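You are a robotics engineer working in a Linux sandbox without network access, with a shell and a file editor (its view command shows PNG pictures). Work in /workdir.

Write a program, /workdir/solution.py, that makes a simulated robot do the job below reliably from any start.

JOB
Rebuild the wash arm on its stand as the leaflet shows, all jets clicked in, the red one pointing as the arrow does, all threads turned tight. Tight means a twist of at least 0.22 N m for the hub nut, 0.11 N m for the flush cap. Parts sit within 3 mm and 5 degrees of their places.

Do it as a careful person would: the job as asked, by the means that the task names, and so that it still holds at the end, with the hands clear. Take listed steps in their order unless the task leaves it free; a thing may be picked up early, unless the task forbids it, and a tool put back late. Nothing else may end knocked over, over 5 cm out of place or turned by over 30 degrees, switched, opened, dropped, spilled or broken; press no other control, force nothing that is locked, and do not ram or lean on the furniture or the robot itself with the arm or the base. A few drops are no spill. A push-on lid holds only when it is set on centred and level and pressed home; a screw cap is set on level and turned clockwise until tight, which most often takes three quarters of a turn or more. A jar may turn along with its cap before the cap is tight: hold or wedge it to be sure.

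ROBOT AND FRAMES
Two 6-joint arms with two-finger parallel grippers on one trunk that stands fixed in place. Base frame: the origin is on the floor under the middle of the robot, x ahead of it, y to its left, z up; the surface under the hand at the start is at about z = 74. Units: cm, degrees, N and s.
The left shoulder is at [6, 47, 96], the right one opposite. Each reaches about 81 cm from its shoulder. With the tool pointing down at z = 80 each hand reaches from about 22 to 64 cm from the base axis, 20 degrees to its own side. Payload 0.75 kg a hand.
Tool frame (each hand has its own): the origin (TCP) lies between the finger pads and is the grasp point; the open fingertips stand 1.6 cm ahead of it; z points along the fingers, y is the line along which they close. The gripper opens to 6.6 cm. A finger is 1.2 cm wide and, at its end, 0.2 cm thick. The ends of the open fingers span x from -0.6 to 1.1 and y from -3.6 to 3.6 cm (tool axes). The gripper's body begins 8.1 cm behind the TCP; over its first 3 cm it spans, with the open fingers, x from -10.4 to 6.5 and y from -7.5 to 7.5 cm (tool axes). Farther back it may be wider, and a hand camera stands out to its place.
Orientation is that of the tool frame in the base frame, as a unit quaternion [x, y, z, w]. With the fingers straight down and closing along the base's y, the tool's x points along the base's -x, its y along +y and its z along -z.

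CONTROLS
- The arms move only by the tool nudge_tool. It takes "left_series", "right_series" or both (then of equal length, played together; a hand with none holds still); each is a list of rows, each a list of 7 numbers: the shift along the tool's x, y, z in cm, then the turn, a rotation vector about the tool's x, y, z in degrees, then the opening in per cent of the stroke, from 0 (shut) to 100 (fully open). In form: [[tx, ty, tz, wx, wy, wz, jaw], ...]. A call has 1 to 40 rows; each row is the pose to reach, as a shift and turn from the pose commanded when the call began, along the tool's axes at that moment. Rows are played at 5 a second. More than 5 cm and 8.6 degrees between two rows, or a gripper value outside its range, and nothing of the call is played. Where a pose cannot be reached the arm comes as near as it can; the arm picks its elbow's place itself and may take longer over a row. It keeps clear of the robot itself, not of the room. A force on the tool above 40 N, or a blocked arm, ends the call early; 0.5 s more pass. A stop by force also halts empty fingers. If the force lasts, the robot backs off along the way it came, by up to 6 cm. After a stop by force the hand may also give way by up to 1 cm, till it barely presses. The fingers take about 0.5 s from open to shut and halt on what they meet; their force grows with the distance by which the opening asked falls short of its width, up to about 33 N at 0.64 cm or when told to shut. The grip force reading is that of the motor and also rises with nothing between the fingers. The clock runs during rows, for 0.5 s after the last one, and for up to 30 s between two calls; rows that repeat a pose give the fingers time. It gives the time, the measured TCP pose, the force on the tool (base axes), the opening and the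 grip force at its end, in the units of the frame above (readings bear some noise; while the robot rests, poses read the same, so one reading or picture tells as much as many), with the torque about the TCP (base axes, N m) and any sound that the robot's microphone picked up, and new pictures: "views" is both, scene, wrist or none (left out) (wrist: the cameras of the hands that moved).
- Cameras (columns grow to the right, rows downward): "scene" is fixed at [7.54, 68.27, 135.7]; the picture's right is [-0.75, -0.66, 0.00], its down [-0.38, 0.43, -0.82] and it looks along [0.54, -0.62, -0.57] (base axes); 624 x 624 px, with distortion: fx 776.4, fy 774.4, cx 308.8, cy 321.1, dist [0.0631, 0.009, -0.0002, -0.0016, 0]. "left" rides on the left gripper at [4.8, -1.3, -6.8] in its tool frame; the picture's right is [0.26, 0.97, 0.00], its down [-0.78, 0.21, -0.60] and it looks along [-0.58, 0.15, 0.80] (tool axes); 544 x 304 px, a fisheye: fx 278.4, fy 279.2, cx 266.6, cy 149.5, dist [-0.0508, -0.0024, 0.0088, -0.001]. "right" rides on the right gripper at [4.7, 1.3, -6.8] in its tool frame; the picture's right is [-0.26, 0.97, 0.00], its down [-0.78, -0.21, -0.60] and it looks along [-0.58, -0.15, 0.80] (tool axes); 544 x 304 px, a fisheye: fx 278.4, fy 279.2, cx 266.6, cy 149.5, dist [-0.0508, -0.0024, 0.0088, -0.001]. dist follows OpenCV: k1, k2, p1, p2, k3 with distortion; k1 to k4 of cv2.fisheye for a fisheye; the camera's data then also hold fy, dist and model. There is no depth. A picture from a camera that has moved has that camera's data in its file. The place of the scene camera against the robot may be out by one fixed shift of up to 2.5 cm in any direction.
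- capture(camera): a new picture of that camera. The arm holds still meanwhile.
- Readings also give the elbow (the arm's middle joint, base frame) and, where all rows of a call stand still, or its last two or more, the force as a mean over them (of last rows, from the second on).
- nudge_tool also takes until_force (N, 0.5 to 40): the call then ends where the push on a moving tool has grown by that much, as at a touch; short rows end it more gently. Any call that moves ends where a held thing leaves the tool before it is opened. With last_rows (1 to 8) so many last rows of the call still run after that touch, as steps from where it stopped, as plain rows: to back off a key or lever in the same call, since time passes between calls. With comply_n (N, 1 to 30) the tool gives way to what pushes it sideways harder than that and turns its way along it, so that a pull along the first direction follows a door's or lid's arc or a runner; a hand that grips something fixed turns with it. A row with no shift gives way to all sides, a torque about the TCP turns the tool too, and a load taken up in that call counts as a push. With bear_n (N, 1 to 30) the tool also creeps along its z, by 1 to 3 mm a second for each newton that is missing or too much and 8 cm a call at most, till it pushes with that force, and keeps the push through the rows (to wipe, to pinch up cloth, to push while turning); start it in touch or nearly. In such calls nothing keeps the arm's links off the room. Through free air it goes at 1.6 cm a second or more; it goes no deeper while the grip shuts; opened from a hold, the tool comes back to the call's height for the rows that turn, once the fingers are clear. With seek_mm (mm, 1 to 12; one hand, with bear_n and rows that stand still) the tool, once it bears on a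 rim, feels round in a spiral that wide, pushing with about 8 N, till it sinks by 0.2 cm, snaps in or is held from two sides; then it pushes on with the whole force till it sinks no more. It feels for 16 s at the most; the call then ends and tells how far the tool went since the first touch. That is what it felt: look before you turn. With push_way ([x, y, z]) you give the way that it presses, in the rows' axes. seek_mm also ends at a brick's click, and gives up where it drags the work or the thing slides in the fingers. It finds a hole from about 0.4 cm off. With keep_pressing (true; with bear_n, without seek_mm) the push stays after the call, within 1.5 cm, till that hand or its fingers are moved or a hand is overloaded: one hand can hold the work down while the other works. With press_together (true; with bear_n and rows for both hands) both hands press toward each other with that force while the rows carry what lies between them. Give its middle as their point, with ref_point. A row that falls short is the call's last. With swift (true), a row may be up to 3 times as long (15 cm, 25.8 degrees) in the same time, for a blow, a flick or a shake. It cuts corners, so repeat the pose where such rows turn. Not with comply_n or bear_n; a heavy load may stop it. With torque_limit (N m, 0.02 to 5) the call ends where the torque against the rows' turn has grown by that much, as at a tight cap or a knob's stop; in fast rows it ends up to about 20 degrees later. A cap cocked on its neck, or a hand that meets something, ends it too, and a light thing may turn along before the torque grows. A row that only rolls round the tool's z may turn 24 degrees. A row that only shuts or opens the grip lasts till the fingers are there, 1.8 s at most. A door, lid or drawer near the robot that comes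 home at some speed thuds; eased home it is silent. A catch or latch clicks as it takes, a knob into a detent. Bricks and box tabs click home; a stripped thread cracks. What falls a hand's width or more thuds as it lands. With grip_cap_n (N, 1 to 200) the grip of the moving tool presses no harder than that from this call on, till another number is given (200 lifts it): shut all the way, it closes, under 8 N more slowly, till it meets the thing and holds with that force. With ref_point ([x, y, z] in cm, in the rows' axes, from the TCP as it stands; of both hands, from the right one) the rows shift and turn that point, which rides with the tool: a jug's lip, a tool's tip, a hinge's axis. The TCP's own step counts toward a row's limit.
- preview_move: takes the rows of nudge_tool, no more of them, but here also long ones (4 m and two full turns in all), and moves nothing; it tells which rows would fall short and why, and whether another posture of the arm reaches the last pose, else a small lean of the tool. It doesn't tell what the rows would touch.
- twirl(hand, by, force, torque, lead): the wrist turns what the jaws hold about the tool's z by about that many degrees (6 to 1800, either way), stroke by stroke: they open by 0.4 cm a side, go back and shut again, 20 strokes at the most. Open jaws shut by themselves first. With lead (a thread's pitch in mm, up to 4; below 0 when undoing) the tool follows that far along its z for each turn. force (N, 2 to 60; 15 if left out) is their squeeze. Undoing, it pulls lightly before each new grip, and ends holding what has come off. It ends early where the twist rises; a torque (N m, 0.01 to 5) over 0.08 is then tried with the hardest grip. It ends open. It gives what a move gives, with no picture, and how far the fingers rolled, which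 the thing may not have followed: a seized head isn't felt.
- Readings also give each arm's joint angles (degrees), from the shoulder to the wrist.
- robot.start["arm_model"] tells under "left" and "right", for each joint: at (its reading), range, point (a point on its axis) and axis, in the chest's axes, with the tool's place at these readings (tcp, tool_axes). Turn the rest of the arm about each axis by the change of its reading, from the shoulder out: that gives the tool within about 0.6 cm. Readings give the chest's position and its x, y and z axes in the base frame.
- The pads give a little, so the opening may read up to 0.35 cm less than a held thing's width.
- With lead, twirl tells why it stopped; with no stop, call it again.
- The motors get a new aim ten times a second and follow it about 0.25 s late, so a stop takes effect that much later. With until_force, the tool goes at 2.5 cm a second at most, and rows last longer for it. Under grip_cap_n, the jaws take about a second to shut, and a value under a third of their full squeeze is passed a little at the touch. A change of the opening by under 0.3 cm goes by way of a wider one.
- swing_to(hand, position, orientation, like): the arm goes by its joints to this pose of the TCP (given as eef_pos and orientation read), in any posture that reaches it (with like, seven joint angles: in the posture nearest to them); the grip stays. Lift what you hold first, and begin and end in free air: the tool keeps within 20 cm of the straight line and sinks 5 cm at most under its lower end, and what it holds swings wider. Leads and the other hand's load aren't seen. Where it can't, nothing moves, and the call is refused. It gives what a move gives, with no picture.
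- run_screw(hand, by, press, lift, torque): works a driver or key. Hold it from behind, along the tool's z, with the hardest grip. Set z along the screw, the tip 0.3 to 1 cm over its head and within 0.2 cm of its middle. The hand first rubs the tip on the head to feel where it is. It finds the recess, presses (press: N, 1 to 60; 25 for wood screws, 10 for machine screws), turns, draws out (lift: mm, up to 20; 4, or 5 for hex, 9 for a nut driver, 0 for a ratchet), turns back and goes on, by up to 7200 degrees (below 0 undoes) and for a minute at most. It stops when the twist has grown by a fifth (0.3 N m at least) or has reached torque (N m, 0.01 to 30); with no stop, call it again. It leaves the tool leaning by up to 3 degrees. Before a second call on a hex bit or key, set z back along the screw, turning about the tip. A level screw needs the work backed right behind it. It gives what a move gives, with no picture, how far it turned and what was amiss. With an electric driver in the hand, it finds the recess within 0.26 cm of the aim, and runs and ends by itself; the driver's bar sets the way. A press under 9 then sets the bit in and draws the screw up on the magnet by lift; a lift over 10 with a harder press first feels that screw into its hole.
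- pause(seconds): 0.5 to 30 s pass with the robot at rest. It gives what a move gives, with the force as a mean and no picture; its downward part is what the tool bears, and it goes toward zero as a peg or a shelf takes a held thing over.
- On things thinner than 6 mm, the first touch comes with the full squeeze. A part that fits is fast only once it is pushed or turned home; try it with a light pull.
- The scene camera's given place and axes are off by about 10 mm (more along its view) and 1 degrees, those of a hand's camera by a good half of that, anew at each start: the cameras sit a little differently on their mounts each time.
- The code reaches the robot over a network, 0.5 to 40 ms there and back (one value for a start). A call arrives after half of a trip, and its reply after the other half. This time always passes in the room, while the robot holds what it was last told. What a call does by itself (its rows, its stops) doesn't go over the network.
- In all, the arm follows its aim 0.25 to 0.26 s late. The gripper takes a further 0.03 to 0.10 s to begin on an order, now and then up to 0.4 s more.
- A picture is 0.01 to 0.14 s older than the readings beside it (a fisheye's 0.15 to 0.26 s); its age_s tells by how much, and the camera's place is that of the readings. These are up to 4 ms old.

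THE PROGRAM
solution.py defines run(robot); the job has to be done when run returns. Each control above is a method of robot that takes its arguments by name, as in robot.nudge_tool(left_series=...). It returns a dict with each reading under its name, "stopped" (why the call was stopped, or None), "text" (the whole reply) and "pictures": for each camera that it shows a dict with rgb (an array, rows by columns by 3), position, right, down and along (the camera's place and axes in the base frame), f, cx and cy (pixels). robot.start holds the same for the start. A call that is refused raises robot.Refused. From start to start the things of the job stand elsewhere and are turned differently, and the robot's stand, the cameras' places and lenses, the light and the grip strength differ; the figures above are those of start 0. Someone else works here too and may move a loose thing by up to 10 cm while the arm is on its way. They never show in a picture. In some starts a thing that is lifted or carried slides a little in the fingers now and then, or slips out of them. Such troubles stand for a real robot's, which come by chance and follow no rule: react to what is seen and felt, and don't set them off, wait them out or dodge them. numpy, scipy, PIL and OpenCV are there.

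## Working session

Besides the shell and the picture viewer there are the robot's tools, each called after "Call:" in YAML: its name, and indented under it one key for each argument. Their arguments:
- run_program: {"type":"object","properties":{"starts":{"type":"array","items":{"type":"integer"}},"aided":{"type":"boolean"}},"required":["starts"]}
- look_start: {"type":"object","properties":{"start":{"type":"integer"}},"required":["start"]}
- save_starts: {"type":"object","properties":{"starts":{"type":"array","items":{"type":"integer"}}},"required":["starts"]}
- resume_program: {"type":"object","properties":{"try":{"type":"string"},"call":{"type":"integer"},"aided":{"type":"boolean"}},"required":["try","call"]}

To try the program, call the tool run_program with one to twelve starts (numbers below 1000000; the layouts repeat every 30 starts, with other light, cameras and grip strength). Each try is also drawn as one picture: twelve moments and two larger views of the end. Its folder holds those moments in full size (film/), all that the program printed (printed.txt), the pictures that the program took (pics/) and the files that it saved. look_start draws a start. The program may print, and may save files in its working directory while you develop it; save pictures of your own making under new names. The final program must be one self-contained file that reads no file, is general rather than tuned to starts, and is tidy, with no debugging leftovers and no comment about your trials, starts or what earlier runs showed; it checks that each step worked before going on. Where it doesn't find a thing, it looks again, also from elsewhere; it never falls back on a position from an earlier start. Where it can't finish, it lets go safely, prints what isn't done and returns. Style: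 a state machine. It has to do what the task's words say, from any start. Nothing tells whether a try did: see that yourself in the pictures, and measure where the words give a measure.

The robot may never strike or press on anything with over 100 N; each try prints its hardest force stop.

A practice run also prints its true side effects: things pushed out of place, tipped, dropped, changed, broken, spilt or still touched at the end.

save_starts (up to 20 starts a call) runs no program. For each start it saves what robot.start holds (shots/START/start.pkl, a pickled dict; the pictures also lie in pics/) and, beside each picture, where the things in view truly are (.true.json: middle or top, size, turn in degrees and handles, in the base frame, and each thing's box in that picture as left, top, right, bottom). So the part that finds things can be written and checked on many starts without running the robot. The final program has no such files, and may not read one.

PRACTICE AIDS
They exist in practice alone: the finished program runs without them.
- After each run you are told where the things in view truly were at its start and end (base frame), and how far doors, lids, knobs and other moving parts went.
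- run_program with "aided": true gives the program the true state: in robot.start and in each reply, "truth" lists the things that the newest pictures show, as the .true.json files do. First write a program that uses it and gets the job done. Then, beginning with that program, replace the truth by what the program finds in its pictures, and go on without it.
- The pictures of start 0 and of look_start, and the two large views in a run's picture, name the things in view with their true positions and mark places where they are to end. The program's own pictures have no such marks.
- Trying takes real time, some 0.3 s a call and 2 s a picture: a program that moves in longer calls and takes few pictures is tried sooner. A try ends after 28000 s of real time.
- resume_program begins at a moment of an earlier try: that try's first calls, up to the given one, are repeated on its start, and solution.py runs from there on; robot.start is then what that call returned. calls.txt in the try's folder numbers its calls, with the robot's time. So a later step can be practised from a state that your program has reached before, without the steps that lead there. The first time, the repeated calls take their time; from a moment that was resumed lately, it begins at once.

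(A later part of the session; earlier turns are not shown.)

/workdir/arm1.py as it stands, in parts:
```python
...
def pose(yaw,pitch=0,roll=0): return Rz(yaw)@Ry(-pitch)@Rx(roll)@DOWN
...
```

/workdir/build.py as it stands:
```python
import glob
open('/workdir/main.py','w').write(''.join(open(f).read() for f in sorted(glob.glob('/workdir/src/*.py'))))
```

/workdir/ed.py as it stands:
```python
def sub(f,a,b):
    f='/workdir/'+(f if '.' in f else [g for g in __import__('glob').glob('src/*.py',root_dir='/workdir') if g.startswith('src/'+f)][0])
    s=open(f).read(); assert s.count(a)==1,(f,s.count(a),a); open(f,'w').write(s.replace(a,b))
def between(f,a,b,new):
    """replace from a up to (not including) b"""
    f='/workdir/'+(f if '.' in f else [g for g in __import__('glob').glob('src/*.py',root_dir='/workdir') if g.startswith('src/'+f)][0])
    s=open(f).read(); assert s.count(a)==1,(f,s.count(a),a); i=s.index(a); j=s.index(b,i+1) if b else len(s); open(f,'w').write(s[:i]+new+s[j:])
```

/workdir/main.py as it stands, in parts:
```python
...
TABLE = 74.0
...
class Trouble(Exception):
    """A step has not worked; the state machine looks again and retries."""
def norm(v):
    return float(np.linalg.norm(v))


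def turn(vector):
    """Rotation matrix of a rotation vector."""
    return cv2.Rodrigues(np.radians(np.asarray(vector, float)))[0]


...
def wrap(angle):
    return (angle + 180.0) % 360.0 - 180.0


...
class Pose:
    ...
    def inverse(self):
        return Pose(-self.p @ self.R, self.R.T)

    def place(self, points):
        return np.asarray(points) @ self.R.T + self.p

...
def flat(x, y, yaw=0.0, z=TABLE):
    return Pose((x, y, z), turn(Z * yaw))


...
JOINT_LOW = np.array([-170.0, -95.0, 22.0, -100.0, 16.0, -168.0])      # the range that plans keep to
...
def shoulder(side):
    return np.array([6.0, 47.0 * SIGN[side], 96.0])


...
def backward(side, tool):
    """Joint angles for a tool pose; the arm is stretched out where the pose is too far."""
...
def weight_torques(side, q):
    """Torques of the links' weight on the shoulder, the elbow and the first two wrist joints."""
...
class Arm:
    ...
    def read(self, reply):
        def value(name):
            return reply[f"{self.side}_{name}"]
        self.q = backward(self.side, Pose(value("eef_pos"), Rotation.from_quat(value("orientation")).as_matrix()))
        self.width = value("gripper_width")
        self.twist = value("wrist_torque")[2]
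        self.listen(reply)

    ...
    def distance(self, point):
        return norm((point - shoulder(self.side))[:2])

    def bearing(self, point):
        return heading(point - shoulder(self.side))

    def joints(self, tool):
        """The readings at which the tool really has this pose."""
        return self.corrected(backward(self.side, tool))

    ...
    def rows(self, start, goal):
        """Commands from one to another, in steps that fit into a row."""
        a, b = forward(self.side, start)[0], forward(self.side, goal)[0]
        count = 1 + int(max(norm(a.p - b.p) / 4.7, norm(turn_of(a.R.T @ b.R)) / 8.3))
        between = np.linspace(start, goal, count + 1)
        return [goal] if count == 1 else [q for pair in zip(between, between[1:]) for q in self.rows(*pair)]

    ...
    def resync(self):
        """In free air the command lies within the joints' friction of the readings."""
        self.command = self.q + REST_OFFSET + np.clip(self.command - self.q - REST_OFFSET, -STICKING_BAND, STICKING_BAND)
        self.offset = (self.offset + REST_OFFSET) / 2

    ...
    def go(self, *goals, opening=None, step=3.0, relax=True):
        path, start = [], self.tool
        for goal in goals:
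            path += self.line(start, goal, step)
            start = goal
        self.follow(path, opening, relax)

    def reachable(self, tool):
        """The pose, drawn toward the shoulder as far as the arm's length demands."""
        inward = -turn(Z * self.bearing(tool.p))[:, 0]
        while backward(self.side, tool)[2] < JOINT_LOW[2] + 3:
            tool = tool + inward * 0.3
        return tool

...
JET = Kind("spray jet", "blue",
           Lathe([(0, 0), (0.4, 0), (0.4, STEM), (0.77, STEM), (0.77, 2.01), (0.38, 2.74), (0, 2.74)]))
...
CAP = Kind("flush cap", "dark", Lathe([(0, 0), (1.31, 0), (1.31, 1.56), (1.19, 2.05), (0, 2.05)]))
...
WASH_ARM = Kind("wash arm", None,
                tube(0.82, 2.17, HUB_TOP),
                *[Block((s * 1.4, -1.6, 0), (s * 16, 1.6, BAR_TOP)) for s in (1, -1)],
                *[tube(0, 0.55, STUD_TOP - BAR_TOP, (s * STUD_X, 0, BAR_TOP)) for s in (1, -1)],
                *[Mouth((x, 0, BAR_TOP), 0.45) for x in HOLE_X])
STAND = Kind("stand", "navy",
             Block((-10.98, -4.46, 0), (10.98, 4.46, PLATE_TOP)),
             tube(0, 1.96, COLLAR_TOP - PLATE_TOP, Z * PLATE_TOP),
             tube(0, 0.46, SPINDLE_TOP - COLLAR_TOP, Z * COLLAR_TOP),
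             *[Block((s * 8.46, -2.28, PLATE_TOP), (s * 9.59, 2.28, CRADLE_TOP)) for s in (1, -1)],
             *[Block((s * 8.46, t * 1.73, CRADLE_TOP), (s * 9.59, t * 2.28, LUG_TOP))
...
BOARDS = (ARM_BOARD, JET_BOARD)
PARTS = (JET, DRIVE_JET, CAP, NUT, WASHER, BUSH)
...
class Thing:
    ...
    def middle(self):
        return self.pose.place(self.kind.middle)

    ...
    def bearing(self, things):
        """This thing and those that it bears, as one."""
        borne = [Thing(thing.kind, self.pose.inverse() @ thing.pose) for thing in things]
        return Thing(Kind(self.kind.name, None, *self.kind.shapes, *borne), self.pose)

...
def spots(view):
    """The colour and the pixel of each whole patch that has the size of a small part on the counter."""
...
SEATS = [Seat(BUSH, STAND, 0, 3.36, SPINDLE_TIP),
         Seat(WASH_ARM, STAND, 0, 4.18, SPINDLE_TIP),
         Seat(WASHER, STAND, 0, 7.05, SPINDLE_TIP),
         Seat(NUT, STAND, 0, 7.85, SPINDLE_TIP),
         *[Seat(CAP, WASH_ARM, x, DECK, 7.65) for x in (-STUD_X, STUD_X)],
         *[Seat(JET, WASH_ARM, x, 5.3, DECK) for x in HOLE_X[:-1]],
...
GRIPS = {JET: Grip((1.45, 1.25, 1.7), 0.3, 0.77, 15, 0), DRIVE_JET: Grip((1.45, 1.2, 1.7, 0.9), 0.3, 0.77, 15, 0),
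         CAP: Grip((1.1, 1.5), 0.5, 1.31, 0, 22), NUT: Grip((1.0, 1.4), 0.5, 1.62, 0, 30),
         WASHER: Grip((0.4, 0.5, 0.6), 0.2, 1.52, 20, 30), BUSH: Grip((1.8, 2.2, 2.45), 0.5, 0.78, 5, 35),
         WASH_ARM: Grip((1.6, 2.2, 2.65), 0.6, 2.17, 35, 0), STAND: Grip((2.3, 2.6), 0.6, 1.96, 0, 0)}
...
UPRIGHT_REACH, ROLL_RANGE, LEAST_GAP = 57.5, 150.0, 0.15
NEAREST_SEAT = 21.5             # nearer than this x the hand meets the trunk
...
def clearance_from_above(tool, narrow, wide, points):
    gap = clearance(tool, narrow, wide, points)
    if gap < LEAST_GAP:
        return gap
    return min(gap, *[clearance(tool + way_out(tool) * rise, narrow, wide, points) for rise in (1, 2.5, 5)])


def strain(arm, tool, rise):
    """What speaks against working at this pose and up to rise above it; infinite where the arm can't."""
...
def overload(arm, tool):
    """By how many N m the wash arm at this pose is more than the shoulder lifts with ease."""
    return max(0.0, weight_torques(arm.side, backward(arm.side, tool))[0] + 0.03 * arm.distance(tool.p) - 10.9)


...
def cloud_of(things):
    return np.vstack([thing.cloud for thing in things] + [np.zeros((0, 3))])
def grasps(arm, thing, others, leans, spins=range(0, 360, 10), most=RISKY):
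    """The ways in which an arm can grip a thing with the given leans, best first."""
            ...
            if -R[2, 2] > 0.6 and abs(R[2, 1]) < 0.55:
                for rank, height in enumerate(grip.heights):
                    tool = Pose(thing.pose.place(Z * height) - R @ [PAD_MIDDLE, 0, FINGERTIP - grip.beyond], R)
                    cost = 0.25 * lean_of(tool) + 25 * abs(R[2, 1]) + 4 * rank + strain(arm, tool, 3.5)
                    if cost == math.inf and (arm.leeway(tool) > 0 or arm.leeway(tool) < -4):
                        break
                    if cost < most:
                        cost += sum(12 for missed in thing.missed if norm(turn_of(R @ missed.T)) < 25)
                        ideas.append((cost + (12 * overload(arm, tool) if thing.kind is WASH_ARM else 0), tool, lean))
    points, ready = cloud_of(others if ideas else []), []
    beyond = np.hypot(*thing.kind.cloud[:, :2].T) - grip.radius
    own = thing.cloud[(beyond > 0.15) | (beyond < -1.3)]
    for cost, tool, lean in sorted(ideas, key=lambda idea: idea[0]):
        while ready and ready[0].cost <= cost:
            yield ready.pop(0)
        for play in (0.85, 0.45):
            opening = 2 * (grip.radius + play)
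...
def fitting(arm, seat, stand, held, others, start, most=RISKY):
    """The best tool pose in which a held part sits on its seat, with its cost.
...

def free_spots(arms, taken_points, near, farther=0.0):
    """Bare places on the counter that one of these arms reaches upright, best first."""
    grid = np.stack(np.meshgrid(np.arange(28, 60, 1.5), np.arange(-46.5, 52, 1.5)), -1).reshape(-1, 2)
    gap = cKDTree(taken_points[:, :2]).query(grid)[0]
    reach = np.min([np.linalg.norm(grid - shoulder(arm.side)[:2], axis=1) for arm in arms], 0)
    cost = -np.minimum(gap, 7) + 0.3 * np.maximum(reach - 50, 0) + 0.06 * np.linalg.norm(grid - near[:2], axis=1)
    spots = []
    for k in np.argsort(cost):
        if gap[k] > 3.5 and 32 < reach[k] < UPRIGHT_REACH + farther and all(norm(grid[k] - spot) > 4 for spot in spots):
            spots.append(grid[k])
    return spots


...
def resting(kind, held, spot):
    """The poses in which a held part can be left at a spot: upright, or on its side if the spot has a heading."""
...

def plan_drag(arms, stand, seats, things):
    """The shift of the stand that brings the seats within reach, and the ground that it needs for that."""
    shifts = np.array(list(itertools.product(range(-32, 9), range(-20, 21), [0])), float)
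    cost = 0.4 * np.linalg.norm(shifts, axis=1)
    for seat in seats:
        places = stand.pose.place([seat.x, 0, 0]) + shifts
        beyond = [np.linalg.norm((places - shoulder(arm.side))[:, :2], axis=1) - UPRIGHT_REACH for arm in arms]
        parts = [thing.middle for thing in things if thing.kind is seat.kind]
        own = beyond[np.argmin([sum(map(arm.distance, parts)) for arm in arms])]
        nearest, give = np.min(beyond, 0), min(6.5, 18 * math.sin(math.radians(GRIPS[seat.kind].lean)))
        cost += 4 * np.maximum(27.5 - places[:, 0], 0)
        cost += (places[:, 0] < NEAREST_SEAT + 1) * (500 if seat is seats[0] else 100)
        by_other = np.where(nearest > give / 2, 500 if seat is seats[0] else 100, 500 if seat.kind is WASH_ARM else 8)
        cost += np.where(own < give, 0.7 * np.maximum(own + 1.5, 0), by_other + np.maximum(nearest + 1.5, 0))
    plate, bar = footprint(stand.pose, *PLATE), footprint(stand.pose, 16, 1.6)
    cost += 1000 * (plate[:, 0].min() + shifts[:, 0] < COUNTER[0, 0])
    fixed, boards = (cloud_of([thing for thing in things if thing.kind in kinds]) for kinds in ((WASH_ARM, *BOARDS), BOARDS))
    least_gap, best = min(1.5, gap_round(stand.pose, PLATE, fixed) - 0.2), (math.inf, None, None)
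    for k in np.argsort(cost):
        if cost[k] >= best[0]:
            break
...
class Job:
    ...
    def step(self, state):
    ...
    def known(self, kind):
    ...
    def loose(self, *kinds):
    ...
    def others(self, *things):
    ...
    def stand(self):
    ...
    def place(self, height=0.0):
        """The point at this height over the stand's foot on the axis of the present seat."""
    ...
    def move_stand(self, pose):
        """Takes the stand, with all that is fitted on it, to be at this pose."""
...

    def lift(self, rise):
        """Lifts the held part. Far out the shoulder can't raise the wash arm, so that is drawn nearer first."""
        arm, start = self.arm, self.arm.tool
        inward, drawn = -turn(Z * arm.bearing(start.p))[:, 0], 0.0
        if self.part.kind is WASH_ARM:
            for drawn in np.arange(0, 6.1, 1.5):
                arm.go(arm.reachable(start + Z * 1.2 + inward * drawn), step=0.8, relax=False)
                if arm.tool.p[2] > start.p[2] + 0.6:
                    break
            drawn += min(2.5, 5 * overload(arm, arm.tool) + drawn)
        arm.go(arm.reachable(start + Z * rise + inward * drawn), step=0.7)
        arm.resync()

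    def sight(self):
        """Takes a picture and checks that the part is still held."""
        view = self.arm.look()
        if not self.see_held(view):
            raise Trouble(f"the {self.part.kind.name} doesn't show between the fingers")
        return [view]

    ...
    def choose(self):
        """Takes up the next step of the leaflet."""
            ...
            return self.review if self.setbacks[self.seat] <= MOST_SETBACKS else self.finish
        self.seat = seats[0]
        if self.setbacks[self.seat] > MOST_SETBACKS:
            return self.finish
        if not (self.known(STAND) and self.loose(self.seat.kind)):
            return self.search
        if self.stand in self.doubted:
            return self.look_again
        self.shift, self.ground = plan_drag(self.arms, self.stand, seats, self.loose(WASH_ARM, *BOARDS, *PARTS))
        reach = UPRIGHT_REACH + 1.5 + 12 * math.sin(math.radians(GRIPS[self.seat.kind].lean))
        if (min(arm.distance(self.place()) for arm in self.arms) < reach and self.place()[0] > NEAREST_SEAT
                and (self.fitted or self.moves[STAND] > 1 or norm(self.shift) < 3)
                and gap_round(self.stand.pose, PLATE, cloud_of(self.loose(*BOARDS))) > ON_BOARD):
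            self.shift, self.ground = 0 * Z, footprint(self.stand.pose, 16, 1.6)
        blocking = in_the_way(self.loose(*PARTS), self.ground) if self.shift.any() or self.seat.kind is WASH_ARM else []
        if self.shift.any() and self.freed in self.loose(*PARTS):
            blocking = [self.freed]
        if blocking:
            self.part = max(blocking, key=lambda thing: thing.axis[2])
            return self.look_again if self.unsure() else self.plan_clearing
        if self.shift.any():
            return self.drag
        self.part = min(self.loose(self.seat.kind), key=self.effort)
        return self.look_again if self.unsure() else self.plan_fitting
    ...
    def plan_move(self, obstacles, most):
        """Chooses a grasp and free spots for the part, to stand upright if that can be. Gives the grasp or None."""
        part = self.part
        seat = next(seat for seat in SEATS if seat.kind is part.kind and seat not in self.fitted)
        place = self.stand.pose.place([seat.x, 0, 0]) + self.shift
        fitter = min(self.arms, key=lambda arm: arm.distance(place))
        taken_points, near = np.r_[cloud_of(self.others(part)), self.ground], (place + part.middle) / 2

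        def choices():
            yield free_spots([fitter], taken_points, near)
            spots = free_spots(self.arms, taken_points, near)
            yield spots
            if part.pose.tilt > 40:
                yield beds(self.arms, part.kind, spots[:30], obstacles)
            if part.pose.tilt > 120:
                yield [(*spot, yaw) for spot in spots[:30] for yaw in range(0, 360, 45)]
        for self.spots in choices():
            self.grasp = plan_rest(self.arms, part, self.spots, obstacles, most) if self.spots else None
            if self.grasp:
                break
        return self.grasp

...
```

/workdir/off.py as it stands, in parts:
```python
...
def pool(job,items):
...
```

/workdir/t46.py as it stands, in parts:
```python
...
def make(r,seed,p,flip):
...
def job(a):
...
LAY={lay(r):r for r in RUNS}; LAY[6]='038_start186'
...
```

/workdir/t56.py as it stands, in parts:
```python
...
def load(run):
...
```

```bash
cd /workdir; export OMP_NUM_THREADS=1 OPENBLAS_NUM_THREADS=1; cat t31.py; cat > t62.py <<'E'
from t46 import *
def one(n):
    J=make(LAY[n],0,0,0); st=J.choose
    if not J.known(WASH_ARM): return 'L%d none'%n
    for k in range(100):
        if st==J.pick and J.part.kind is WASH_ARM: break
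        with contextlib.redirect_stdout(io.StringIO()): st=J.step(st)
        if not st: return 'L%d ended'%n
    g=J.grasp; a=g.arm; w=J.part
    def ov(a,t): return weight_torques(a.side, backward(a.side, t))[0] + 0.03 * a.distance(t.p) - 10.9
    s='L%2d %s r %.1f z %.1f tilt %.1f bar-vs-bearing %4.0f chosen lean %3.0f ov %.2f |'%(n,a.side[0],a.distance(w.middle),w.pose.p[2]-TABLE,w.pose.tilt,wrap(2*(w.pose.yaw-a.bearing(w.middle)))/2,g.lean,ov(a,g.tool))
    if ov(a,g.tool)>-0.6:
      for size in (10,15,20,25,30,35,40,45):
        best=(999,None)
        for x in itertools.islice(grasps(a,w,J.others(w),{size,-size}),24):
            c=x.cost+fitting(a,J.seat,J.stand.pose,x.held,J.others(w),x.tool)[0]
            if c<best[0]: best=(c,x)
        s+=' %d:'%size+('%.0f/%.2f'%(best[0],ov(a,best[1].tool)) if best[1] else '-')
    return s
pool(one,list(range(30)))
E
time python3 t62.py | sort
```

```text
# stock-taking on all surveys vs truth. arg 'new' recomputes
import sys,os; from t28 import *
RUNS=SURVEYS+[r.split('/')[-1] for r in sorted(glob.glob('/workdir/runs/03[23]_*'))]+['031_start103','031_start97','026_start88']
def job(run):
    if 'new' in sys.argv or run[:3] in('016','017'):
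        if 'new' in sys.argv: A,V=survey(run); T=M.take_stock(V)
        else: A,V,T=loaded(run,'fine')
    else: A,V,T=stocked(run)
    store(run,'fine',A,T); n=lay(run); D=[(t,versus(t,n)[0]) for t in T]; off=np.median([d for t,d in D if d is not None],0); out=[]
    for k,c in M.INVENTORY.items():
        if sum(t.kind is k for t in T)<c: out.append('MISSING '+k.name)
    for t,d in D:
        if d is not None and M.norm(d-off)>0.8 and t.kind not in M.BOARDS: out.append('%s at %s off %s'%(t.kind.name,t.middle.round(1),(d-off).round(1)))
        elif t.pose.tilt>1 and t.kind in M.PARTS: out.append('%s t%.0f'%(t.kind.name.split()[-1],t.pose.tilt))
    return '%s L%d '%(run,n)+'; '.join(out)
if __name__=='__main__': pool(job,[r for r in RUNS if not any(a.isdigit() for a in sys.argv) or str(lay(r)) in sys.argv])
L 0 l r 55.7 z 1.3 tilt 1.5 bar-vs-bearing   24 chosen lean   0 ov -0.46 | 10:5/-0.77 15:7/-0.98 20:9/-1.18 25:10/-1.36 30:14/-1.52 35:30/-1.57 40:31/-1.66 45:-
L 1 l r 43.9 z 1.0 tilt 3.9 bar-vs-bearing   40 chosen lean -15 ov -2.20 |
L 2 l r 58.8 z 1.1 tilt 1.6 bar-vs-bearing    8 chosen lean  -5 ov -0.02 | 10:6/-0.25 15:7/-0.48 20:9/-0.69 25:10/-0.89 30:14/-1.02 35:17/-1.08 40:21/-1.04 45:-
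L 3 l r 65.1 z 1.2 tilt 4.8 bar-vs-bearing   23 chosen lean -25 ov 0.61 | 10:- 15:- 20:- 25:21/0.61 30:17/0.34 35:18/0.10 40:20/-0.07 45:25/-0.14
L 4 l r 60.1 z 0.7 tilt 0.5 bar-vs-bearing  -53 chosen lean   5 ov 0.20 | 10:12/0.07 15:10/-0.09 20:9/-0.24 25:10/-0.20 30:12/-0.24 35:12/-0.32 40:17/-0.64 45:22/-0.96
L 5 l r 59.9 z 1.3 tilt 0.1 bar-vs-bearing   33 chosen lean   5 ov 0.22 | 10:6/0.09 15:6/-0.10 20:8/-0.28 25:10/-0.44 30:12/-0.44 35:16/-0.35 40:17/-0.42 45:22/-0.48
L 6 l r 53.7 z 1.4 tilt 0.3 bar-vs-bearing   22 chosen lean   0 ov -0.70 |
L 7 l r 66.0 z 0.4 tilt 2.0 bar-vs-bearing  -65 chosen lean  30 ov 0.53 | 10:- 15:- 20:51/0.70 25:33/0.57 30:27/0.53 35:31/0.47 40:29/0.55 45:32/0.45
L 8 l r 64.7 z 0.4 tilt 1.9 bar-vs-bearing  -56 chosen lean -25 ov 0.44 | 10:- 15:- 20:31/0.55 25:23/0.44 30:21/0.26 35:24/0.10 40:37/-0.17 45:52/-0.31
L 9 l r 38.0 z 0.7 tilt 3.6 bar-vs-bearing  -16 chosen lean   0 ov -3.74 |
L10 l r 50.9 z 1.3 tilt 4.9 bar-vs-bearing   31 chosen lean  35 ov -0.79 |
L11 l r 34.3 z 0.6 tilt 4.3 bar-vs-bearing  -24 chosen lean   0 ov -4.36 |
L12 l r 68.9 z 0.7 tilt 1.1 bar-vs-bearing   27 chosen lean -35 ov 0.65 | 10:- 15:- 20:- 25:- 30:42/0.78 35:33/0.65 40:26/0.55 45:30/0.40
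L13 l r 68.0 z 0.9 tilt 3.8 bar-vs-bearing   36 chosen lean -45 ov 0.47 | 10:- 15:- 20:- 25:- 30:42/0.76 35:35/0.67 40:29/0.50 45:32/0.34
L14 l r 56.6 z 1.3 tilt 1.0 bar-vs-bearing   24 chosen lean   0 ov -0.15 | 10:5/-0.59 15:7/-0.80 20:8/-1.00 25:10/-1.18 30:11/-1.35 35:15/-1.49 40:23/-1.66 45:28/-1.78
L15 l r 42.1 z 0.9 tilt 3.0 bar-vs-bearing  -72 chosen lean   0 ov -3.02 |
L16 l r 39.4 z -0.0 tilt 0.7 bar-vs-bearing   15 chosen lean   0 ov -3.36 |
L17 l r 50.1 z 1.0 tilt 4.2 bar-vs-bearing   43 chosen lean   0 ov -1.65 |
L18 l r 45.8 z -0.1 tilt 0.6 bar-vs-bearing   19 chosen lean  20 ov -1.19 |
L19 l r 52.9 z 1.1 tilt 9.9 bar-vs-bearing   -1 chosen lean -25 ov -1.84 |
L20 l r 36.4 z 0.4 tilt 15.3 bar-vs-bearing   68 chosen lean   5 ov -4.44 |
L21 l r 45.6 z 0.7 tilt 0.1 bar-vs-bearing   -4 chosen lean   0 ov -2.22 |
L22 l r 66.6 z 1.2 tilt 0.2 bar-vs-bearing   23 chosen lean  25 ov 0.56 | 10:- 15:- 20:- 25:20/0.56 30:18/0.36 35:17/0.29 40:19/0.12 45:23/0.09
L23 l r 59.0 z 0.7 tilt 0.2 bar-vs-bearing   69 chosen lean   5 ov 0.08 | 10:8/0.01 15:7/-0.09 20:9/-0.18 25:10/-0.06 30:11/-0.07 35:13/-0.10 40:17/-0.41 45:22/-0.74
L24 l r 52.0 z 1.2 tilt 12.4 bar-vs-bearing   20 chosen lean   0 ov -1.18 |
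L25 l r 53.6 z 0.7 tilt 2.7 bar-vs-bearing  -81 chosen lean   0 ov -0.80 |
L26 l r 57.2 z 0.7 tilt 2.9 bar-vs-bearing  -82 chosen lean   0 ov -0.11 | 10:5/-0.11 15:7/-0.10 20:9/-0.09 25:11/-0.33 30:13/-0.36 35:14/-0.37 40:39/-1.61 45:-
L27 l r 57.0 z 1.4 tilt 1.6 bar-vs-bearing   21 chosen lean   0 ov -0.08 | 10:6/-0.53 15:7/-0.74 20:9/-0.94 25:10/-1.13 30:13/-1.19 35:14/-1.33 40:17/-1.46 45:22/-1.36
L28 l r 53.4 z -0.1 tilt 0.5 bar-vs-bearing   35 chosen lean   0 ov -0.84 |
L29 l r 49.5 z 0.9 tilt 3.7 bar-vs-bearing   35 chosen lean  -5 ov -1.56 |
real	3m50.582s
user	6m33.335s
sys	0m2.166s
```

```bash
cd /workdir; export OMP_NUM_THREADS=1 OPENBLAS_NUM_THREADS=1; cat > t63.py <<'E'
import pickle,glob,sys,re,numpy as np
from main import *
for d in sorted(glob.glob('runs/03[1-9]_start*')):
    n=int(d.split('start')[1])%30
    if n not in (2,3,4,5,7,8,12,13,14,22,23,26,27,0) or d[5:8] in ('032','033','034','037'): continue
    try:
        log=pickle.load(open(d+'/log.pkl','rb'))
        n0=int([re.match(r'\[(\d+)',l).group(1) for l in open(d+'/out.txt') if '] pick wash arm' in l][0])
    except Exception as e: continue
    s='L%d %s '%(n,d[5:]); z0=None
    for i in range(n0,min(len(log),n0+45)):
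        name,k,r=log[i]; rows=k.get('left_series')
        if not rows or rows[-1][6]!=0: continue
        q=np.array(r['left_joint angles']); p=np.array(r['left_eef_pos']); F=np.array(r['left_wrist_force'])
        rr=norm(p[:2]-[6,47]); ov=weight_torques('left',np.r_[q[:2],q[3:]])[0]+.03*rr-10.9
        if z0 is None: z0=p[2]; s+='r%.0f el%.0f ov%.2f :'%(rr,q[3],ov); continue
        s+=' (ov%.2f dz%.1f F%.0f%s)'%(ov,p[2]-z0,norm(F),'!' if r['stopped'] else '')
        if p[2]-z0>2: break
    print(s); del log
E
time python3 t63.py | sort -V
```

```text
L0 035_start150 r56 el58 ov-0.34 : (ov-0.37 dz0.3 F11) (ov-0.65 dz0.5 F23) (ov-0.95 dz0.6 F21) (ov-1.24 dz0.7 F20) (ov-1.78 dz3.1 F13)
L0 039_start210 r56 el58 ov-0.35 : (ov-0.36 dz0.4 F11) (ov-0.67 dz0.6 F23) (ov-0.99 dz2.9 F13)
L2 035_start152 r59 el45 ov0.11 : (ov0.10 dz0.3 F13) (ov-0.16 dz0.5 F26) (ov-0.48 dz0.6 F23) (ov-1.02 dz3.0 F9)
L2 039_start212 r59 el40 ov0.25 : (ov0.25 dz0.5 F9) (ov-0.04 dz0.5 F26) (ov-0.33 dz0.6 F26) (ov-0.87 dz3.0 F8)
L3 035_start153 r65 el38 ov0.64 : (ov0.62 dz0.1 F10) (ov0.31 dz0.2 F29) (ov0.02 dz0.3 F24) (ov-0.27 dz0.4 F17) (ov-0.54 dz0.5 F22) (ov-1.08 dz2.7 F9)
L3 039_start213 r65 el52 ov0.38 : (ov0.36 dz0.3 F18) (ov0.06 dz0.3 F27) (ov-0.22 dz0.4 F25) (ov-0.51 dz0.5 F23) (ov-0.79 dz0.7 F21) (ov-1.35 dz3.1 F7)
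L4 035_start154 r59 el42 ov0.21 : (ov0.19 dz0.5 F15) (ov-0.09 dz0.5 F29) (ov-0.37 dz0.6 F26) (ov-0.66 dz0.7 F23) (ov-1.20 dz3.2 F12)
L5 035_start155 r61 el43 ov0.28 : (ov0.29 dz0.7 F10) (ov0.03 dz2.2 F25)
L5 039_start215 r61 el46 ov0.21 : (ov0.19 dz0.1 F17) (ov-0.11 dz0.3 F26) (ov-0.40 dz0.4 F24) (ov-0.69 dz0.5 F21) (ov-0.98 dz0.6 F20) (ov-1.51 dz3.0 F8)
L7 031_start97 r66 el43 ov0.61 : (ov0.58 dz0.2 F26) (ov0.30 dz0.0 F29) (ov0.01 dz0.1 F25) (ov-0.25 dz0.2 F24) (ov-0.55 dz0.3 F23) (ov-1.07 dz2.7 F12)
L7 038_start187 r66 el42 ov0.61 : (ov0.58 dz0.2 F28) (ov0.30 dz0.1 F25) (ov0.02 dz0.1 F26) (ov-0.27 dz1.2 F5!) (ov-0.27 dz1.2 F20)
L8 035_start158 r64 el48 ov0.38 : (ov0.37 dz0.4 F21) (ov0.06 dz0.2 F26) (ov-0.19 dz0.4 F25) (ov-0.50 dz0.6 F22) (ov-1.00 dz2.9 F8)
L8 039_start218 r64 el48 ov0.38 : (ov0.37 dz0.2 F20) (ov0.08 dz0.1 F26) (ov-0.21 dz0.3 F22) (ov-0.49 dz0.3 F22) (ov-0.79 dz0.5 F21) (ov-1.30 dz2.8 F10)
L12 031_start102 r69 el46 ov0.75 : (ov0.72 dz0.0 F27) (ov0.44 dz0.0 F29) (ov0.15 dz0.1 F27) (ov-0.13 dz0.2 F25) (ov-0.41 dz0.5 F25) (ov-0.93 dz2.9 F13)
L12 035_start162 r69 el51 ov0.63 : (ov0.60 dz0.0 F17) (ov0.32 dz0.0 F27) (ov0.04 dz0.0 F27) (ov-0.23 dz0.2 F24) (ov-0.54 dz0.3 F17) (ov-1.05 dz2.7 F6)
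L13 035_start163 r68 el44 ov0.73 : (ov0.71 dz0.1 F11) (ov0.41 dz0.2 F19) (ov0.11 dz0.3 F22) (ov-0.18 dz0.4 F23) (ov-0.43 dz0.4 F21) (ov-0.98 dz2.8 F7)
L13 039_start223 r68 el43 ov0.76 : (ov0.74 dz0.0 F17) (ov0.49 dz0.1 F28) (ov0.20 dz0.2 F25) (ov-0.09 dz0.4 F21) (ov-0.37 dz0.5 F22) (ov-0.92 dz2.9 F8)
L14 035_start164 r56 el55 ov-0.30 : (ov-0.32 dz0.2 F12) (ov-0.61 dz0.4 F22) (ov-0.91 dz0.5 F21) (ov-1.21 dz0.6 F20) (ov-1.50 dz0.6 F18) (ov-2.03 dz3.0 F9)
L22 036_start172 r65 el45 ov0.51 : (ov0.49 dz0.2 F19) (ov0.16 dz0.2 F26) (ov-0.11 dz0.4 F24) (ov-0.40 dz0.3 F23) (ov-0.69 dz0.5 F21) (ov-1.23 dz3.1 F11)
L22 038_start202 r66 el42 ov0.62 : (ov0.62 dz0.3 F18) (ov0.32 dz0.4 F28) (ov0.03 dz0.5 F25) (ov-0.25 dz0.6 F24) (ov-0.54 dz0.7 F22) (ov-1.04 dz3.0 F8)
L23 036_start173 r59 el48 ov0.08 : (ov0.06 dz0.7 F19) (ov0.00 dz2.5 F8)
L23 038_start203 r59 el36 ov0.32 : (ov0.32 dz0.7 F9) (ov-0.01 dz2.4 F8)
L26 036_start176 r57 el50 ov-0.08 : (ov-0.09 dz0.4 F18) (ov-0.41 dz0.6 F23) (ov-0.68 dz0.6 F23) (ov-1.21 dz3.0 F7)
L27 036_start177 r57 el78 ov-0.95 : (ov-0.98 dz0.4 F14) (ov-1.25 dz0.6 F20) (ov-1.56 dz0.8 F18) (ov-2.10 dz3.2 F7)
L27 038_start207 r57 el48 ov-0.02 : (ov-0.06 dz0.2 F11) (ov-0.32 dz0.5 F26) (ov-0.62 dz0.5 F24) (ov-0.87 dz0.6 F23) (ov-1.42 dz3.1 F9)
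real	0m9.582s
user	0m1.487s
sys	0m1.632s
```

```bash
cd /workdir; export OMP_NUM_THREADS=1 OPENBLAS_NUM_THREADS=1; cat ed.py; cat t47.py; python3 - <<'E'
from ed import *
between('h','    def lift(self, rise):','    def sight(self):','''    def heave(self):
        """Gets the wash arm off its bed. Far out the shoulder can't raise it, so it is drawn nearer, round what stops it."""
        arm, start, shift, lead, stops = self.arm, self.arm.tool, 0 * Z, 2.4, 0
        for _ in range(10):
            try:
                arm.go(arm.reachable(start + shift + Z * lead), step=0.8, relax=False)
            except Trouble:
                shift, lead, stops = (arm.tool.p - start.p) * [1, 1, 0], 2.4, stops + 1
                continue
            if arm.tool.p[2] > start.p[2] + 0.9:
                return shift + arm.inward(start.p) * 2.0 * (overload(arm, start + shift + arm.inward(start.p) * -2) > 0)
            shift = shift + turn(Z * (0, 50, -50)[stops % 3]) @ arm.inward(start.p) * 1.2
            lead = 1.2 if overload(arm, start + shift) else 2.4
        raise Trouble("the wash arm doesn't come up")

    def lift(self, rise):
        arm, start = self.arm, self.arm.tool
        shift = self.heave() if self.part.kind is WASH_ARM else 0 * Z
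        arm.go(arm.reachable(start + shift + Z * rise), step=0.7)
        arm.resync()

''')
sub('c','''    def joints(self, tool):''','''    def inward(self, point):
        return -turn(Z * self.bearing(point))[:, 0]

    def joints(self, tool):''')
sub('c','''        inward = -turn(Z * self.bearing(tool.p))[:, 0]
        while backward(self.side, tool)[2] < JOINT_LOW[2] + 3:
            tool = tool + inward * 0.3''','''        while backward(self.side, tool)[2] < JOINT_LOW[2] + 3:
            tool = tool + self.inward(tool.p) * 0.3''')
sub('g','(12 * overload(arm, tool) if','(25 * overload(arm, tool) if')
E
python3 build.py; cat > t64.py <<'E'
from t46 import *
def setup():
    J=make(LAY[13],0,0,0)
    for t in J.things: print(t.kind.name,t.middle.round(1),round(t.pose.yaw))
    return J
J=setup()
J2=make(LAY[13],0,0,0); print(job.__name__)
import t46; t46.P=0
st=J.choose
for k in range(400):
    st=J.step(st)
    if not st: break
print(len(J.fitted),J.out)
E
python3 t64.py
```

```text
def sub(f,a,b):
    f='/workdir/'+(f if '.' in f else [g for g in __import__('glob').glob('src/*.py',root_dir='/workdir') if g.startswith('src/'+f)][0])
    s=open(f).read(); assert s.count(a)==1,(f,s.count(a),a); open(f,'w').write(s.replace(a,b))
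def between(f,a,b,new):
    """replace from a up to (not including) b"""
    f='/workdir/'+(f if '.' in f else [g for g in __import__('glob').glob('src/*.py',root_dir='/workdir') if g.startswith('src/'+f)][0])
    s=open(f).read(); assert s.count(a)==1,(f,s.count(a),a); i=s.index(a); j=s.index(b,i+1) if b else len(s); open(f,'w').write(s[:i]+new+s[j:])
from t46 import *
L,seed=int(sys.argv[1]),int(sys.argv[2])
J=make(LAY[L],seed,P,FLIP); st=J.choose
pm=J.plan_move
def spy(o,m):
    t=time.time(); r=pm(o,m); print('  plan_move',J.part.kind.name,J.part.middle,len(o),m,r and (r.arm.side,r.lean,round(r.cost)),len(J.spots),'%.0fs'%(time.time()-t)); return r
J.plan_move=spy
mr=J.make_room
def spy2(g):
    r=mr(g); print('  make_room',g[0].kind.name,r and r.__name__); return r
J.make_room=spy2
while st:
    st=J.step(st)
    if st==J.recover: break
print(J.out)
for t in J.things: print(t.kind.name,t.middle,'t%.0f yaw %.0f'%(t.pose.tilt,t.pose.yaw),t in J.fitted.values(),J.moves[t])
print(J.part.middle,J.part.axis,J.seat.x,J.place())
pickle.dump(([(t.kind.name,t.pose.p,t.pose.R) for t in J.things]),open('/tmp/st%d.pkl'%L,'wb'))
stand [55.9  5.7 78.6] -56
arm board [56.6 30.1 74.6] 3
jet board [ 52.2 -30.4  74.8] 0
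wash arm [71.2 27.7 76.6] 19
hub nut [48.3 37.5 75.8] 11
thrust washer [62.7 37.5 75. ] 1
flush cap [ 54.7 -15.4  75. ] 18
flush cap [ 43.8 -14.2  75. ] -3
spray jet [ 67.  -32.5  75.4] -36
spray jet [ 51.3 -28.6  76. ] -6
spray jet [43.5  0.3 75.4] -11
spray jet [38.  -3.1 75.4] 8
spray jet [37.1 -8.7 75.4] -10
drive jet [ 57.5 -42.6  74.8] 144
bearing bush [71.6 27.8 76.2] -17
job
12 ['jet>[32. 22.]', 'jet>[28. -2.]', 'drag [-16.  -5.]', 'arm>[65. 33.]t4', 'bush>[46. 14.]', 'cap>[28.  3.]', 'jet>[ 35. -33.]t90', 'jet>[ 36. -18.]']
```

```bash
cd /workdir; export OMP_NUM_THREADS=1 OPENBLAS_NUM_THREADS=1; cat > t64.py <<'E'
from t46 import *
np.set_printoptions(precision=1,suppress=True)
def setup(caps=((54.7,-15.4),(43.8,-14.2)),stand=(35.5,-0.5,-61)):
    J=make(LAY[13],0,0,0)
    for s in SEATS[:4]: J.fitted[s]=J.loose(s.kind)[0]
    J.move_stand(flat(*stand))
    for t,p in zip(J.known(JET)[2:],((35.6,-16.9),(28.2,-13.9),(29.7,-6.5))): t.pose=flat(*p)
    for t,p in zip(J.known(CAP),caps):
        t.pose=flat(*p,0,t.pose.p[2] if p[0]>40 else TABLE)
    J.moves[STAND]=2
    return J
def trace(J,n=60):
    pm=J.plan_move
    def spy(o,m):
        t=time.time(); r=pm(o,m); print('  plan_move',J.part.kind.name,J.part.middle,len(o),m,r and (r.arm.side,r.lean,round(r.cost)),np.array([s[:2] for s in J.spots[:6]]).tolist(),len(J.spots),'%.0fs'%(time.time()-t)); return r
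    J.plan_move=spy
    J.say=print
    st=J.choose
    for k in range(n):
        st=J.step(st)
        if not st or st==J.recover: break
    print(len(J.fitted))
if __name__=='__main__':
    trace(setup(),40)
E
time python3 t64.py
```

```text
  plan_move flush cap [ 43.8 -14.2  75. ] 14 1000.0 ('right', np.float64(25.0), 18) [[41.5, 12.0], [32.5, 21.0], [29.5, -22.5], [34.0, -25.5], [28.0, 22.5], [32.5, 25.5]] 44 10s
cap>[ 30. -22.]
  plan_move flush cap [ 29.5 -22.5  75. ] 14 1000.0 ('right', np.float64(0.0), 1) [[29.5, -22.5], [32.5, -25.5], [41.5, 12.0], [34.0, -30.0], [32.5, 21.0], [28.0, 22.5]] 46 6s
cap>[ 30. -22.]
  plan_move flush cap [ 29.5 -22.5  75. ] 14 1000.0 ('right', np.float64(0.0), 1) [[29.5, -22.5], [32.5, -25.5], [41.5, 12.0], [34.0, -30.0], [32.5, 21.0], [28.0, 22.5]] 46 6s
cap>[ 30. -22.]
  plan_move flush cap [ 29.5 -22.5  75. ] 14 1000.0 ('right', np.float64(0.0), 1) [[29.5, -22.5], [32.5, -25.5], [41.5, 12.0], [34.0, -30.0], [32.5, 21.0], [28.0, 22.5]] 46 6s
cap>[ 30. -22.]
  plan_move flush cap [ 29.5 -22.5  75. ] 14 1000.0 ('right', np.float64(0.0), 1) [[29.5, -22.5], [32.5, -25.5], [41.5, 12.0], [34.0, -30.0], [32.5, 21.0], [28.0, 22.5]] 46 6s
cap>[ 30. -22.]
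  plan_move flush cap [ 29.5 -22.5  75. ] 14 1000.0 ('right', np.float64(0.0), 1) [[29.5, -22.5], [32.5, -25.5], [41.5, 12.0], [34.0, -30.0], [32.5, 21.0], [28.0, 22.5]] 46 6s
cap>[ 30. -22.]
  plan_move flush cap [ 29.5 -22.5  75. ] 14 1000.0 ('right', np.float64(0.0), 1) [[29.5, -22.5], [32.5, -25.5], [41.5, 12.0], [34.0, -30.0], [32.5, 21.0], [28.0, 22.5]] 46 5s
cap>[ 30. -22.]
  plan_move flush cap [ 29.5 -22.5  75. ] 14 1000.0 ('right', np.float64(0.0), 1) [[29.5, -22.5], [32.5, -25.5], [41.5, 12.0], [34.0, -30.0], [32.5, 21.0], [28.0, 22.5]] 46 5s
cap>[ 30. -22.]
4
real	0m53.224s
user	0m51.603s
sys	0m0.527s
```

```bash
cd /workdir; diff <(cat main.py) solution.py | head -80
```

```text
385,387d384
<     def inward(self, point):
<         return -turn(Z * self.bearing(point))[:, 0]
< 
467a465
>         inward = -turn(Z * self.bearing(tool.p))[:, 0]
469c467
<             tool = tool + self.inward(tool.p) * 0.3
---
>             tool = tool + inward * 0.3
1465c1463
<                         ideas.append((cost + (25 * overload(arm, tool) if thing.kind is WASH_ARM else 0), tool, lean))
---
>                         ideas.append((cost + (12 * overload(arm, tool) if thing.kind is WASH_ARM else 0), tool, lean))
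1962,1976d1959
<     def heave(self):
<         """Gets the wash arm off its bed. Far out the shoulder can't raise it, so it is drawn nearer, round what stops it."""
<         arm, start, shift, lead, stops = self.arm, self.arm.tool, 0 * Z, 2.4, 0
<         for _ in range(10):
<             try:
<                 arm.go(arm.reachable(start + shift + Z * lead), step=0.8, relax=False)
<             except Trouble:
<                 shift, lead, stops = (arm.tool.p - start.p) * [1, 1, 0], 2.4, stops + 1
<                 continue
<             if arm.tool.p[2] > start.p[2] + 0.9:
<                 return shift + arm.inward(start.p) * 2.0 * (overload(arm, start + shift + arm.inward(start.p) * -2) > 0)
<             shift = shift + turn(Z * (0, 50, -50)[stops % 3]) @ arm.inward(start.p) * 1.2
<             lead = 1.2 if overload(arm, start + shift) else 2.4
<         raise Trouble("the wash arm doesn't come up")
< 
1977a1961
>         """Lifts the held part. Far out the shoulder can't raise the wash arm, so that is drawn nearer first."""
1979,1980c1963,1970
<         shift = self.heave() if self.part.kind is WASH_ARM else 0 * Z
<         arm.go(arm.reachable(start + shift + Z * rise), step=0.7)
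---
>         inward, drawn = -turn(Z * arm.bearing(start.p))[:, 0], 0.0
>         if self.part.kind is WASH_ARM:
>             for drawn in np.arange(0, 6.1, 1.5):
>                 arm.go(arm.reachable(start + Z * 1.2 + inward * drawn), step=0.8, relax=False)
>                 if arm.tool.p[2] > start.p[2] + 0.6:
>                     break
>             drawn += min(2.5, 5 * overload(arm, arm.tool) + drawn)
>         arm.go(arm.reachable(start + Z * rise + inward * drawn), step=0.7)
```

```bash
cd /workdir; export OMP_NUM_THREADS=1 OPENBLAS_NUM_THREADS=1; python3 - <<'E'
from ed import *
sub('g','def free_spots(arms, taken_points, near, farther=0.0):','def free_spots(arms, taken_points, near, farther=0.0, draw=0.06):')
sub('g','+ 0.06 * np.linalg.norm(grid - near[:2], axis=1)','+ draw * np.linalg.norm(grid - near[:2], axis=1)')
sub('g','''def plan_drag(arms, stand, seats, things):
    """The shift of the stand that brings the seats within reach, and the ground that it needs for that."""''',
'''def plan_drag(arms, stand, seats, things, stranded):
    """The shift of the stand that brings the seats within reach, and the ground that it needs for that.

    The wash arm and a stranded part can't be handed over, so their seat has to come to the arm that reaches them.
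    """''')
sub('g','''        by_other = np.where(nearest > give / 2, 500 if seat is seats[0] else 100, 500 if seat.kind is WASH_ARM else 8)''',
'''        handing_over = 500 if seat.kind is WASH_ARM or (stranded and seat is seats[0]) else 8
        by_other = np.where(nearest > give / 2, 500 if seat is seats[0] else 100, handing_over)''')
sub('h','''        self.shift, self.ground = plan_drag(self.arms, self.stand, seats, self.loose(WASH_ARM, *BOARDS, *PARTS))
        reach = UPRIGHT_REACH + 1.5 + 12 * math.sin(math.radians(GRIPS[self.seat.kind].lean))
        if (min(arm.distance(self.place()) for arm in self.arms) < reach and self.place()[0] > NEAREST_SEAT
                and''','''        reach = UPRIGHT_REACH + 1.5 + 12 * math.sin(math.radians(GRIPS[self.seat.kind].lean))
        fitters = [arm for arm in self.arms if arm.distance(self.place()) < reach]
        stranded = any(self.moves[part] > 1 and all(arm.distance(part.middle) > reach for arm in fitters)
                       for part in self.loose(self.seat.kind))
        self.shift, self.ground = plan_drag(self.arms, self.stand, seats, self.loose(WASH_ARM, *BOARDS, *PARTS), stranded)
        if (fitters and not stranded and self.place()[0] > NEAREST_SEAT
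                and''')
sub('h','''        fitter = min(self.arms, key=lambda arm: arm.distance(place))
''','''        fitter, bringer = (min(self.arms, key=lambda arm: arm.distance(point)) for point in (place, part.middle))
''')
sub('h','''            yield free_spots([fitter], taken_points, near)
''','''            yield free_spots([fitter], taken_points, near)
            if bringer is not fitter:
                yield free_spots([fitter], taken_points, shoulder(bringer.side), draw=0.8)
''')
E
python3 build.py; grep -n "plan_drag" *.py | grep -v "^main\|^old\|^solution" | cut -c1-100; time python3 t64.py
```

```text
t56.py:26:    print('plan',plan_drag(A,stand,SEATS,rest)[0])
t56.py:31:        print('plan',plan_drag(A,stand,SEATS,rest)[0])
t59.py:5:    new=plan_drag(J.arms,J.stand,SEATS,things)[0]; t=time.time()-t
t59.py:7:    ns={k:getattr(M,k) for k in dir(M)}; import inspect; exec(inspect.getsource(O.plan_drag
t59.py:8:    old=ns['plan_drag'](J.arms,J.stand,SEATS,things)[0]
t8.py:19:    t0=time.time(); c,sh,g=plan_drag(st,SEATS,[t for t in T if t is not st],tk)
  plan_move flush cap [ 43.8 -14.2  75. ] 14 1000.0 ('right', np.float64(25.0), 18) [[41.5, 12.0], [32.5, 21.0], [29.5, -22.5], [34.0, -25.5], [28.0, 22.5], [32.5, 25.5]] 44 12s
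cap>[ 30. -22.]
  plan_move flush cap [ 29.5 -22.5  75. ] 14 1000.0 ('right', np.float64(0.0), 1) [[29.5, -22.5], [32.5, -25.5], [41.5, 12.0], [34.0, -30.0], [32.5, 21.0], [28.0, 22.5]] 46 8s
cap>[ 30. -22.]
  plan_move spray jet [ 35.6 -16.9  75.4] 14 1000.0 ('left', np.float64(40.0), 29) [[41.5, 12.0], [32.5, 21.0], [28.0, 22.5], [32.5, 25.5], [46.0, 13.5], [44.5, 9.0]] 29 5s
jet>[32. 21.]
  plan_move spray jet [29.7 -6.5 75.4] 14 1000.0 ('left', np.float64(0.0), 4) [[41.5, 12.0], [46.0, 13.5], [32.5, 28.5], [44.5, 9.0], [38.5, 15.0], [38.5, 46.5]] 29 4s
jet>[42. 12.]
drag [-1. -7.]
8
real	0m41.156s
user	0m40.533s
sys	0m0.368s
```

```bash
cd /workdir; export OMP_NUM_THREADS=1 OPENBLAS_NUM_THREADS=1; cat > t65.py <<'E'
from t64 import *
J=setup(); J.choose(); part=J.part; L,R=J.arms
pts=np.r_[cloud_of(J.others(part)),J.ground]
spots=free_spots([L],pts,shoulder('right'),draw=.8); print(np.array(spots[:8]).tolist())
for size in (10,20,25,30,40):
  for g in itertools.islice(grasps(R,part,J.others(part),[size]),1):
    for spot in spots[:3]:
        poses=resting(CAP,g.held,spot)
        c=[(strain(R,p@g.held.inverse(),3.5),clearance_from_above(p@g.held.inverse(),2.6,3.6,cloud_of(J.others(part)))) for p in poses]
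        print(size,spot,round(R.distance(np.r_[spot,0]),1),[(round(a),round(b,1)) for a,b in c if a<1e9])
E
python3 t65.py
```

```text
[[44.5, 6.0], [41.5, 10.5], [38.5, 13.5], [46.0, 10.5], [34.0, 16.5], [28.0, 21.0], [32.5, 21.0], [43.0, 15.0]]
25 [44.5  6. ] 65.5 [(6, np.float64(-3.7)), (1, np.float64(-3.7)), (3, np.float64(-1.8))]
25 [41.5 10.5] 67.6 [(1110, np.float64(-3.7)), (1152, np.float64(-3.7))]
25 [38.5 13.5] 68.7 []
30 [44.5  6. ] 65.5 [(2, np.float64(-4.5)), (0, np.float64(-4.6)), (1133, np.float64(-4.1)), (1, np.float64(-1.8)), (1059, np.float64(-1.7))]
30 [41.5 10.5] 67.6 [(4, np.float64(-4.6)), (4, np.float64(-4.5))]
30 [38.5 13.5] 68.7 [(1131, np.float64(-1.3)), (1070, np.float64(-4.2))]
```

```bash
cd /workdir; export OMP_NUM_THREADS=1 OPENBLAS_NUM_THREADS=1; python3 - <<'E'
from ed import *
sub('g','def free_spots(arms, taken_points, near, farther=0.0, draw=0.06):','def free_spots(arms, taken_points, near, farther=0.0):')
sub('g','+ draw * np.linalg.norm(grid - near[:2], axis=1)','+ 0.06 * np.linalg.norm(grid - near[:2], axis=1)')
sub('h','''        fitter, bringer = (min(self.arms, key=lambda arm: arm.distance(point)) for point in (place, part.middle))
''','''        fitter = min(self.arms, key=lambda arm: arm.distance(place))
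''')
sub('h','''            if bringer is not fitter:
                yield free_spots([fitter], taken_points, shoulder(bringer.side), draw=0.8)
''','')
E
python3 build.py; python3 lint.py; sed -i 's/trace(setup(),40)/trace(setup(),120)/' t64.py; nproc; (python3 t64.py | tail -12) & time timeout 500 python3 t46.py "[2]" 3 13 7 12 22 8; wait
```

```text
unused local hides eye
long lines []
prints [1653, 1683, 1706, 1788, 1794, 2100, 2253]
1
  plan_move spray jet [ 35.6 -16.9  75.4] 14 1000.0 ('left', np.float64(40.0), 29) [[41.5, 12.0], [32.5, 21.0], [28.0, 22.5], [32.5, 25.5], [46.0, 13.5], [44.5, 9.0]] 29 8s
jet>[32. 21.]
  plan_move spray jet [29.7 -6.5 75.4] 14 1000.0 ('left', np.float64(0.0), 4) [[41.5, 12.0], [46.0, 13.5], [32.5, 28.5], [44.5, 9.0], [38.5, 15.0], [38.5, 46.5]] 29 6s
jet>[42. 12.]
drag [-1. -7.]
  plan_move spray jet [41.5 12.  75.4] 14 1000.0 ('left', np.float64(20.0), 5) [[28.0, -19.5], [29.5, -24.0], [34.0, -27.0], [34.0, -31.5], [40.0, -46.5], [44.5, -46.5]] 19 6s
jet>[44. -4.]
  plan_move drive jet [ 57.5 -42.6  74.8] 14 1000.0 ('right', np.float64(130.0), 16) [[35.5, -34.5], [35.5, -34.5], [50.5, 13.5], [35.5, -34.5], [32.5, 24.0], [32.5, 28.5]] 72 20s
jet>[ 36. -38.]t90
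  plan_move drive jet [ 37.  -39.   74.8] 14 1000.0 ('right', np.float64(42.5), 36) [[34.0, -28.5], [31.0, -25.5], [28.0, -22.5], [35.5, -33.0], [38.5, -46.5], [43.0, -46.5]] 22 1s
jet>[ 34. -28.]
12
ok L3 s2 032_start123 picks 20 cpu 101 
ok L13 s2 031_start103 picks 22 cpu 93 RISKY bearing bush 1055
ok L7 s2 031_start97 picks 17 cpu 36 
ok L12 s2 017_start42 picks 19 cpu 42 
ok L22 s2 017_start52 picks 20 cpu 59 
ok L8 s2 016_start38 picks 17 cpu 35 
real	3m11.789s
user	6m6.893s
sys	0m1.256s
```

```bash
cd /workdir; python3 build.py; cp main.py solution.py; cp main.py old042.py; python3 -c "import ast;ast.parse(open('solution.py').read())"; pgrep -af python | head
```

```text
(no output)
```

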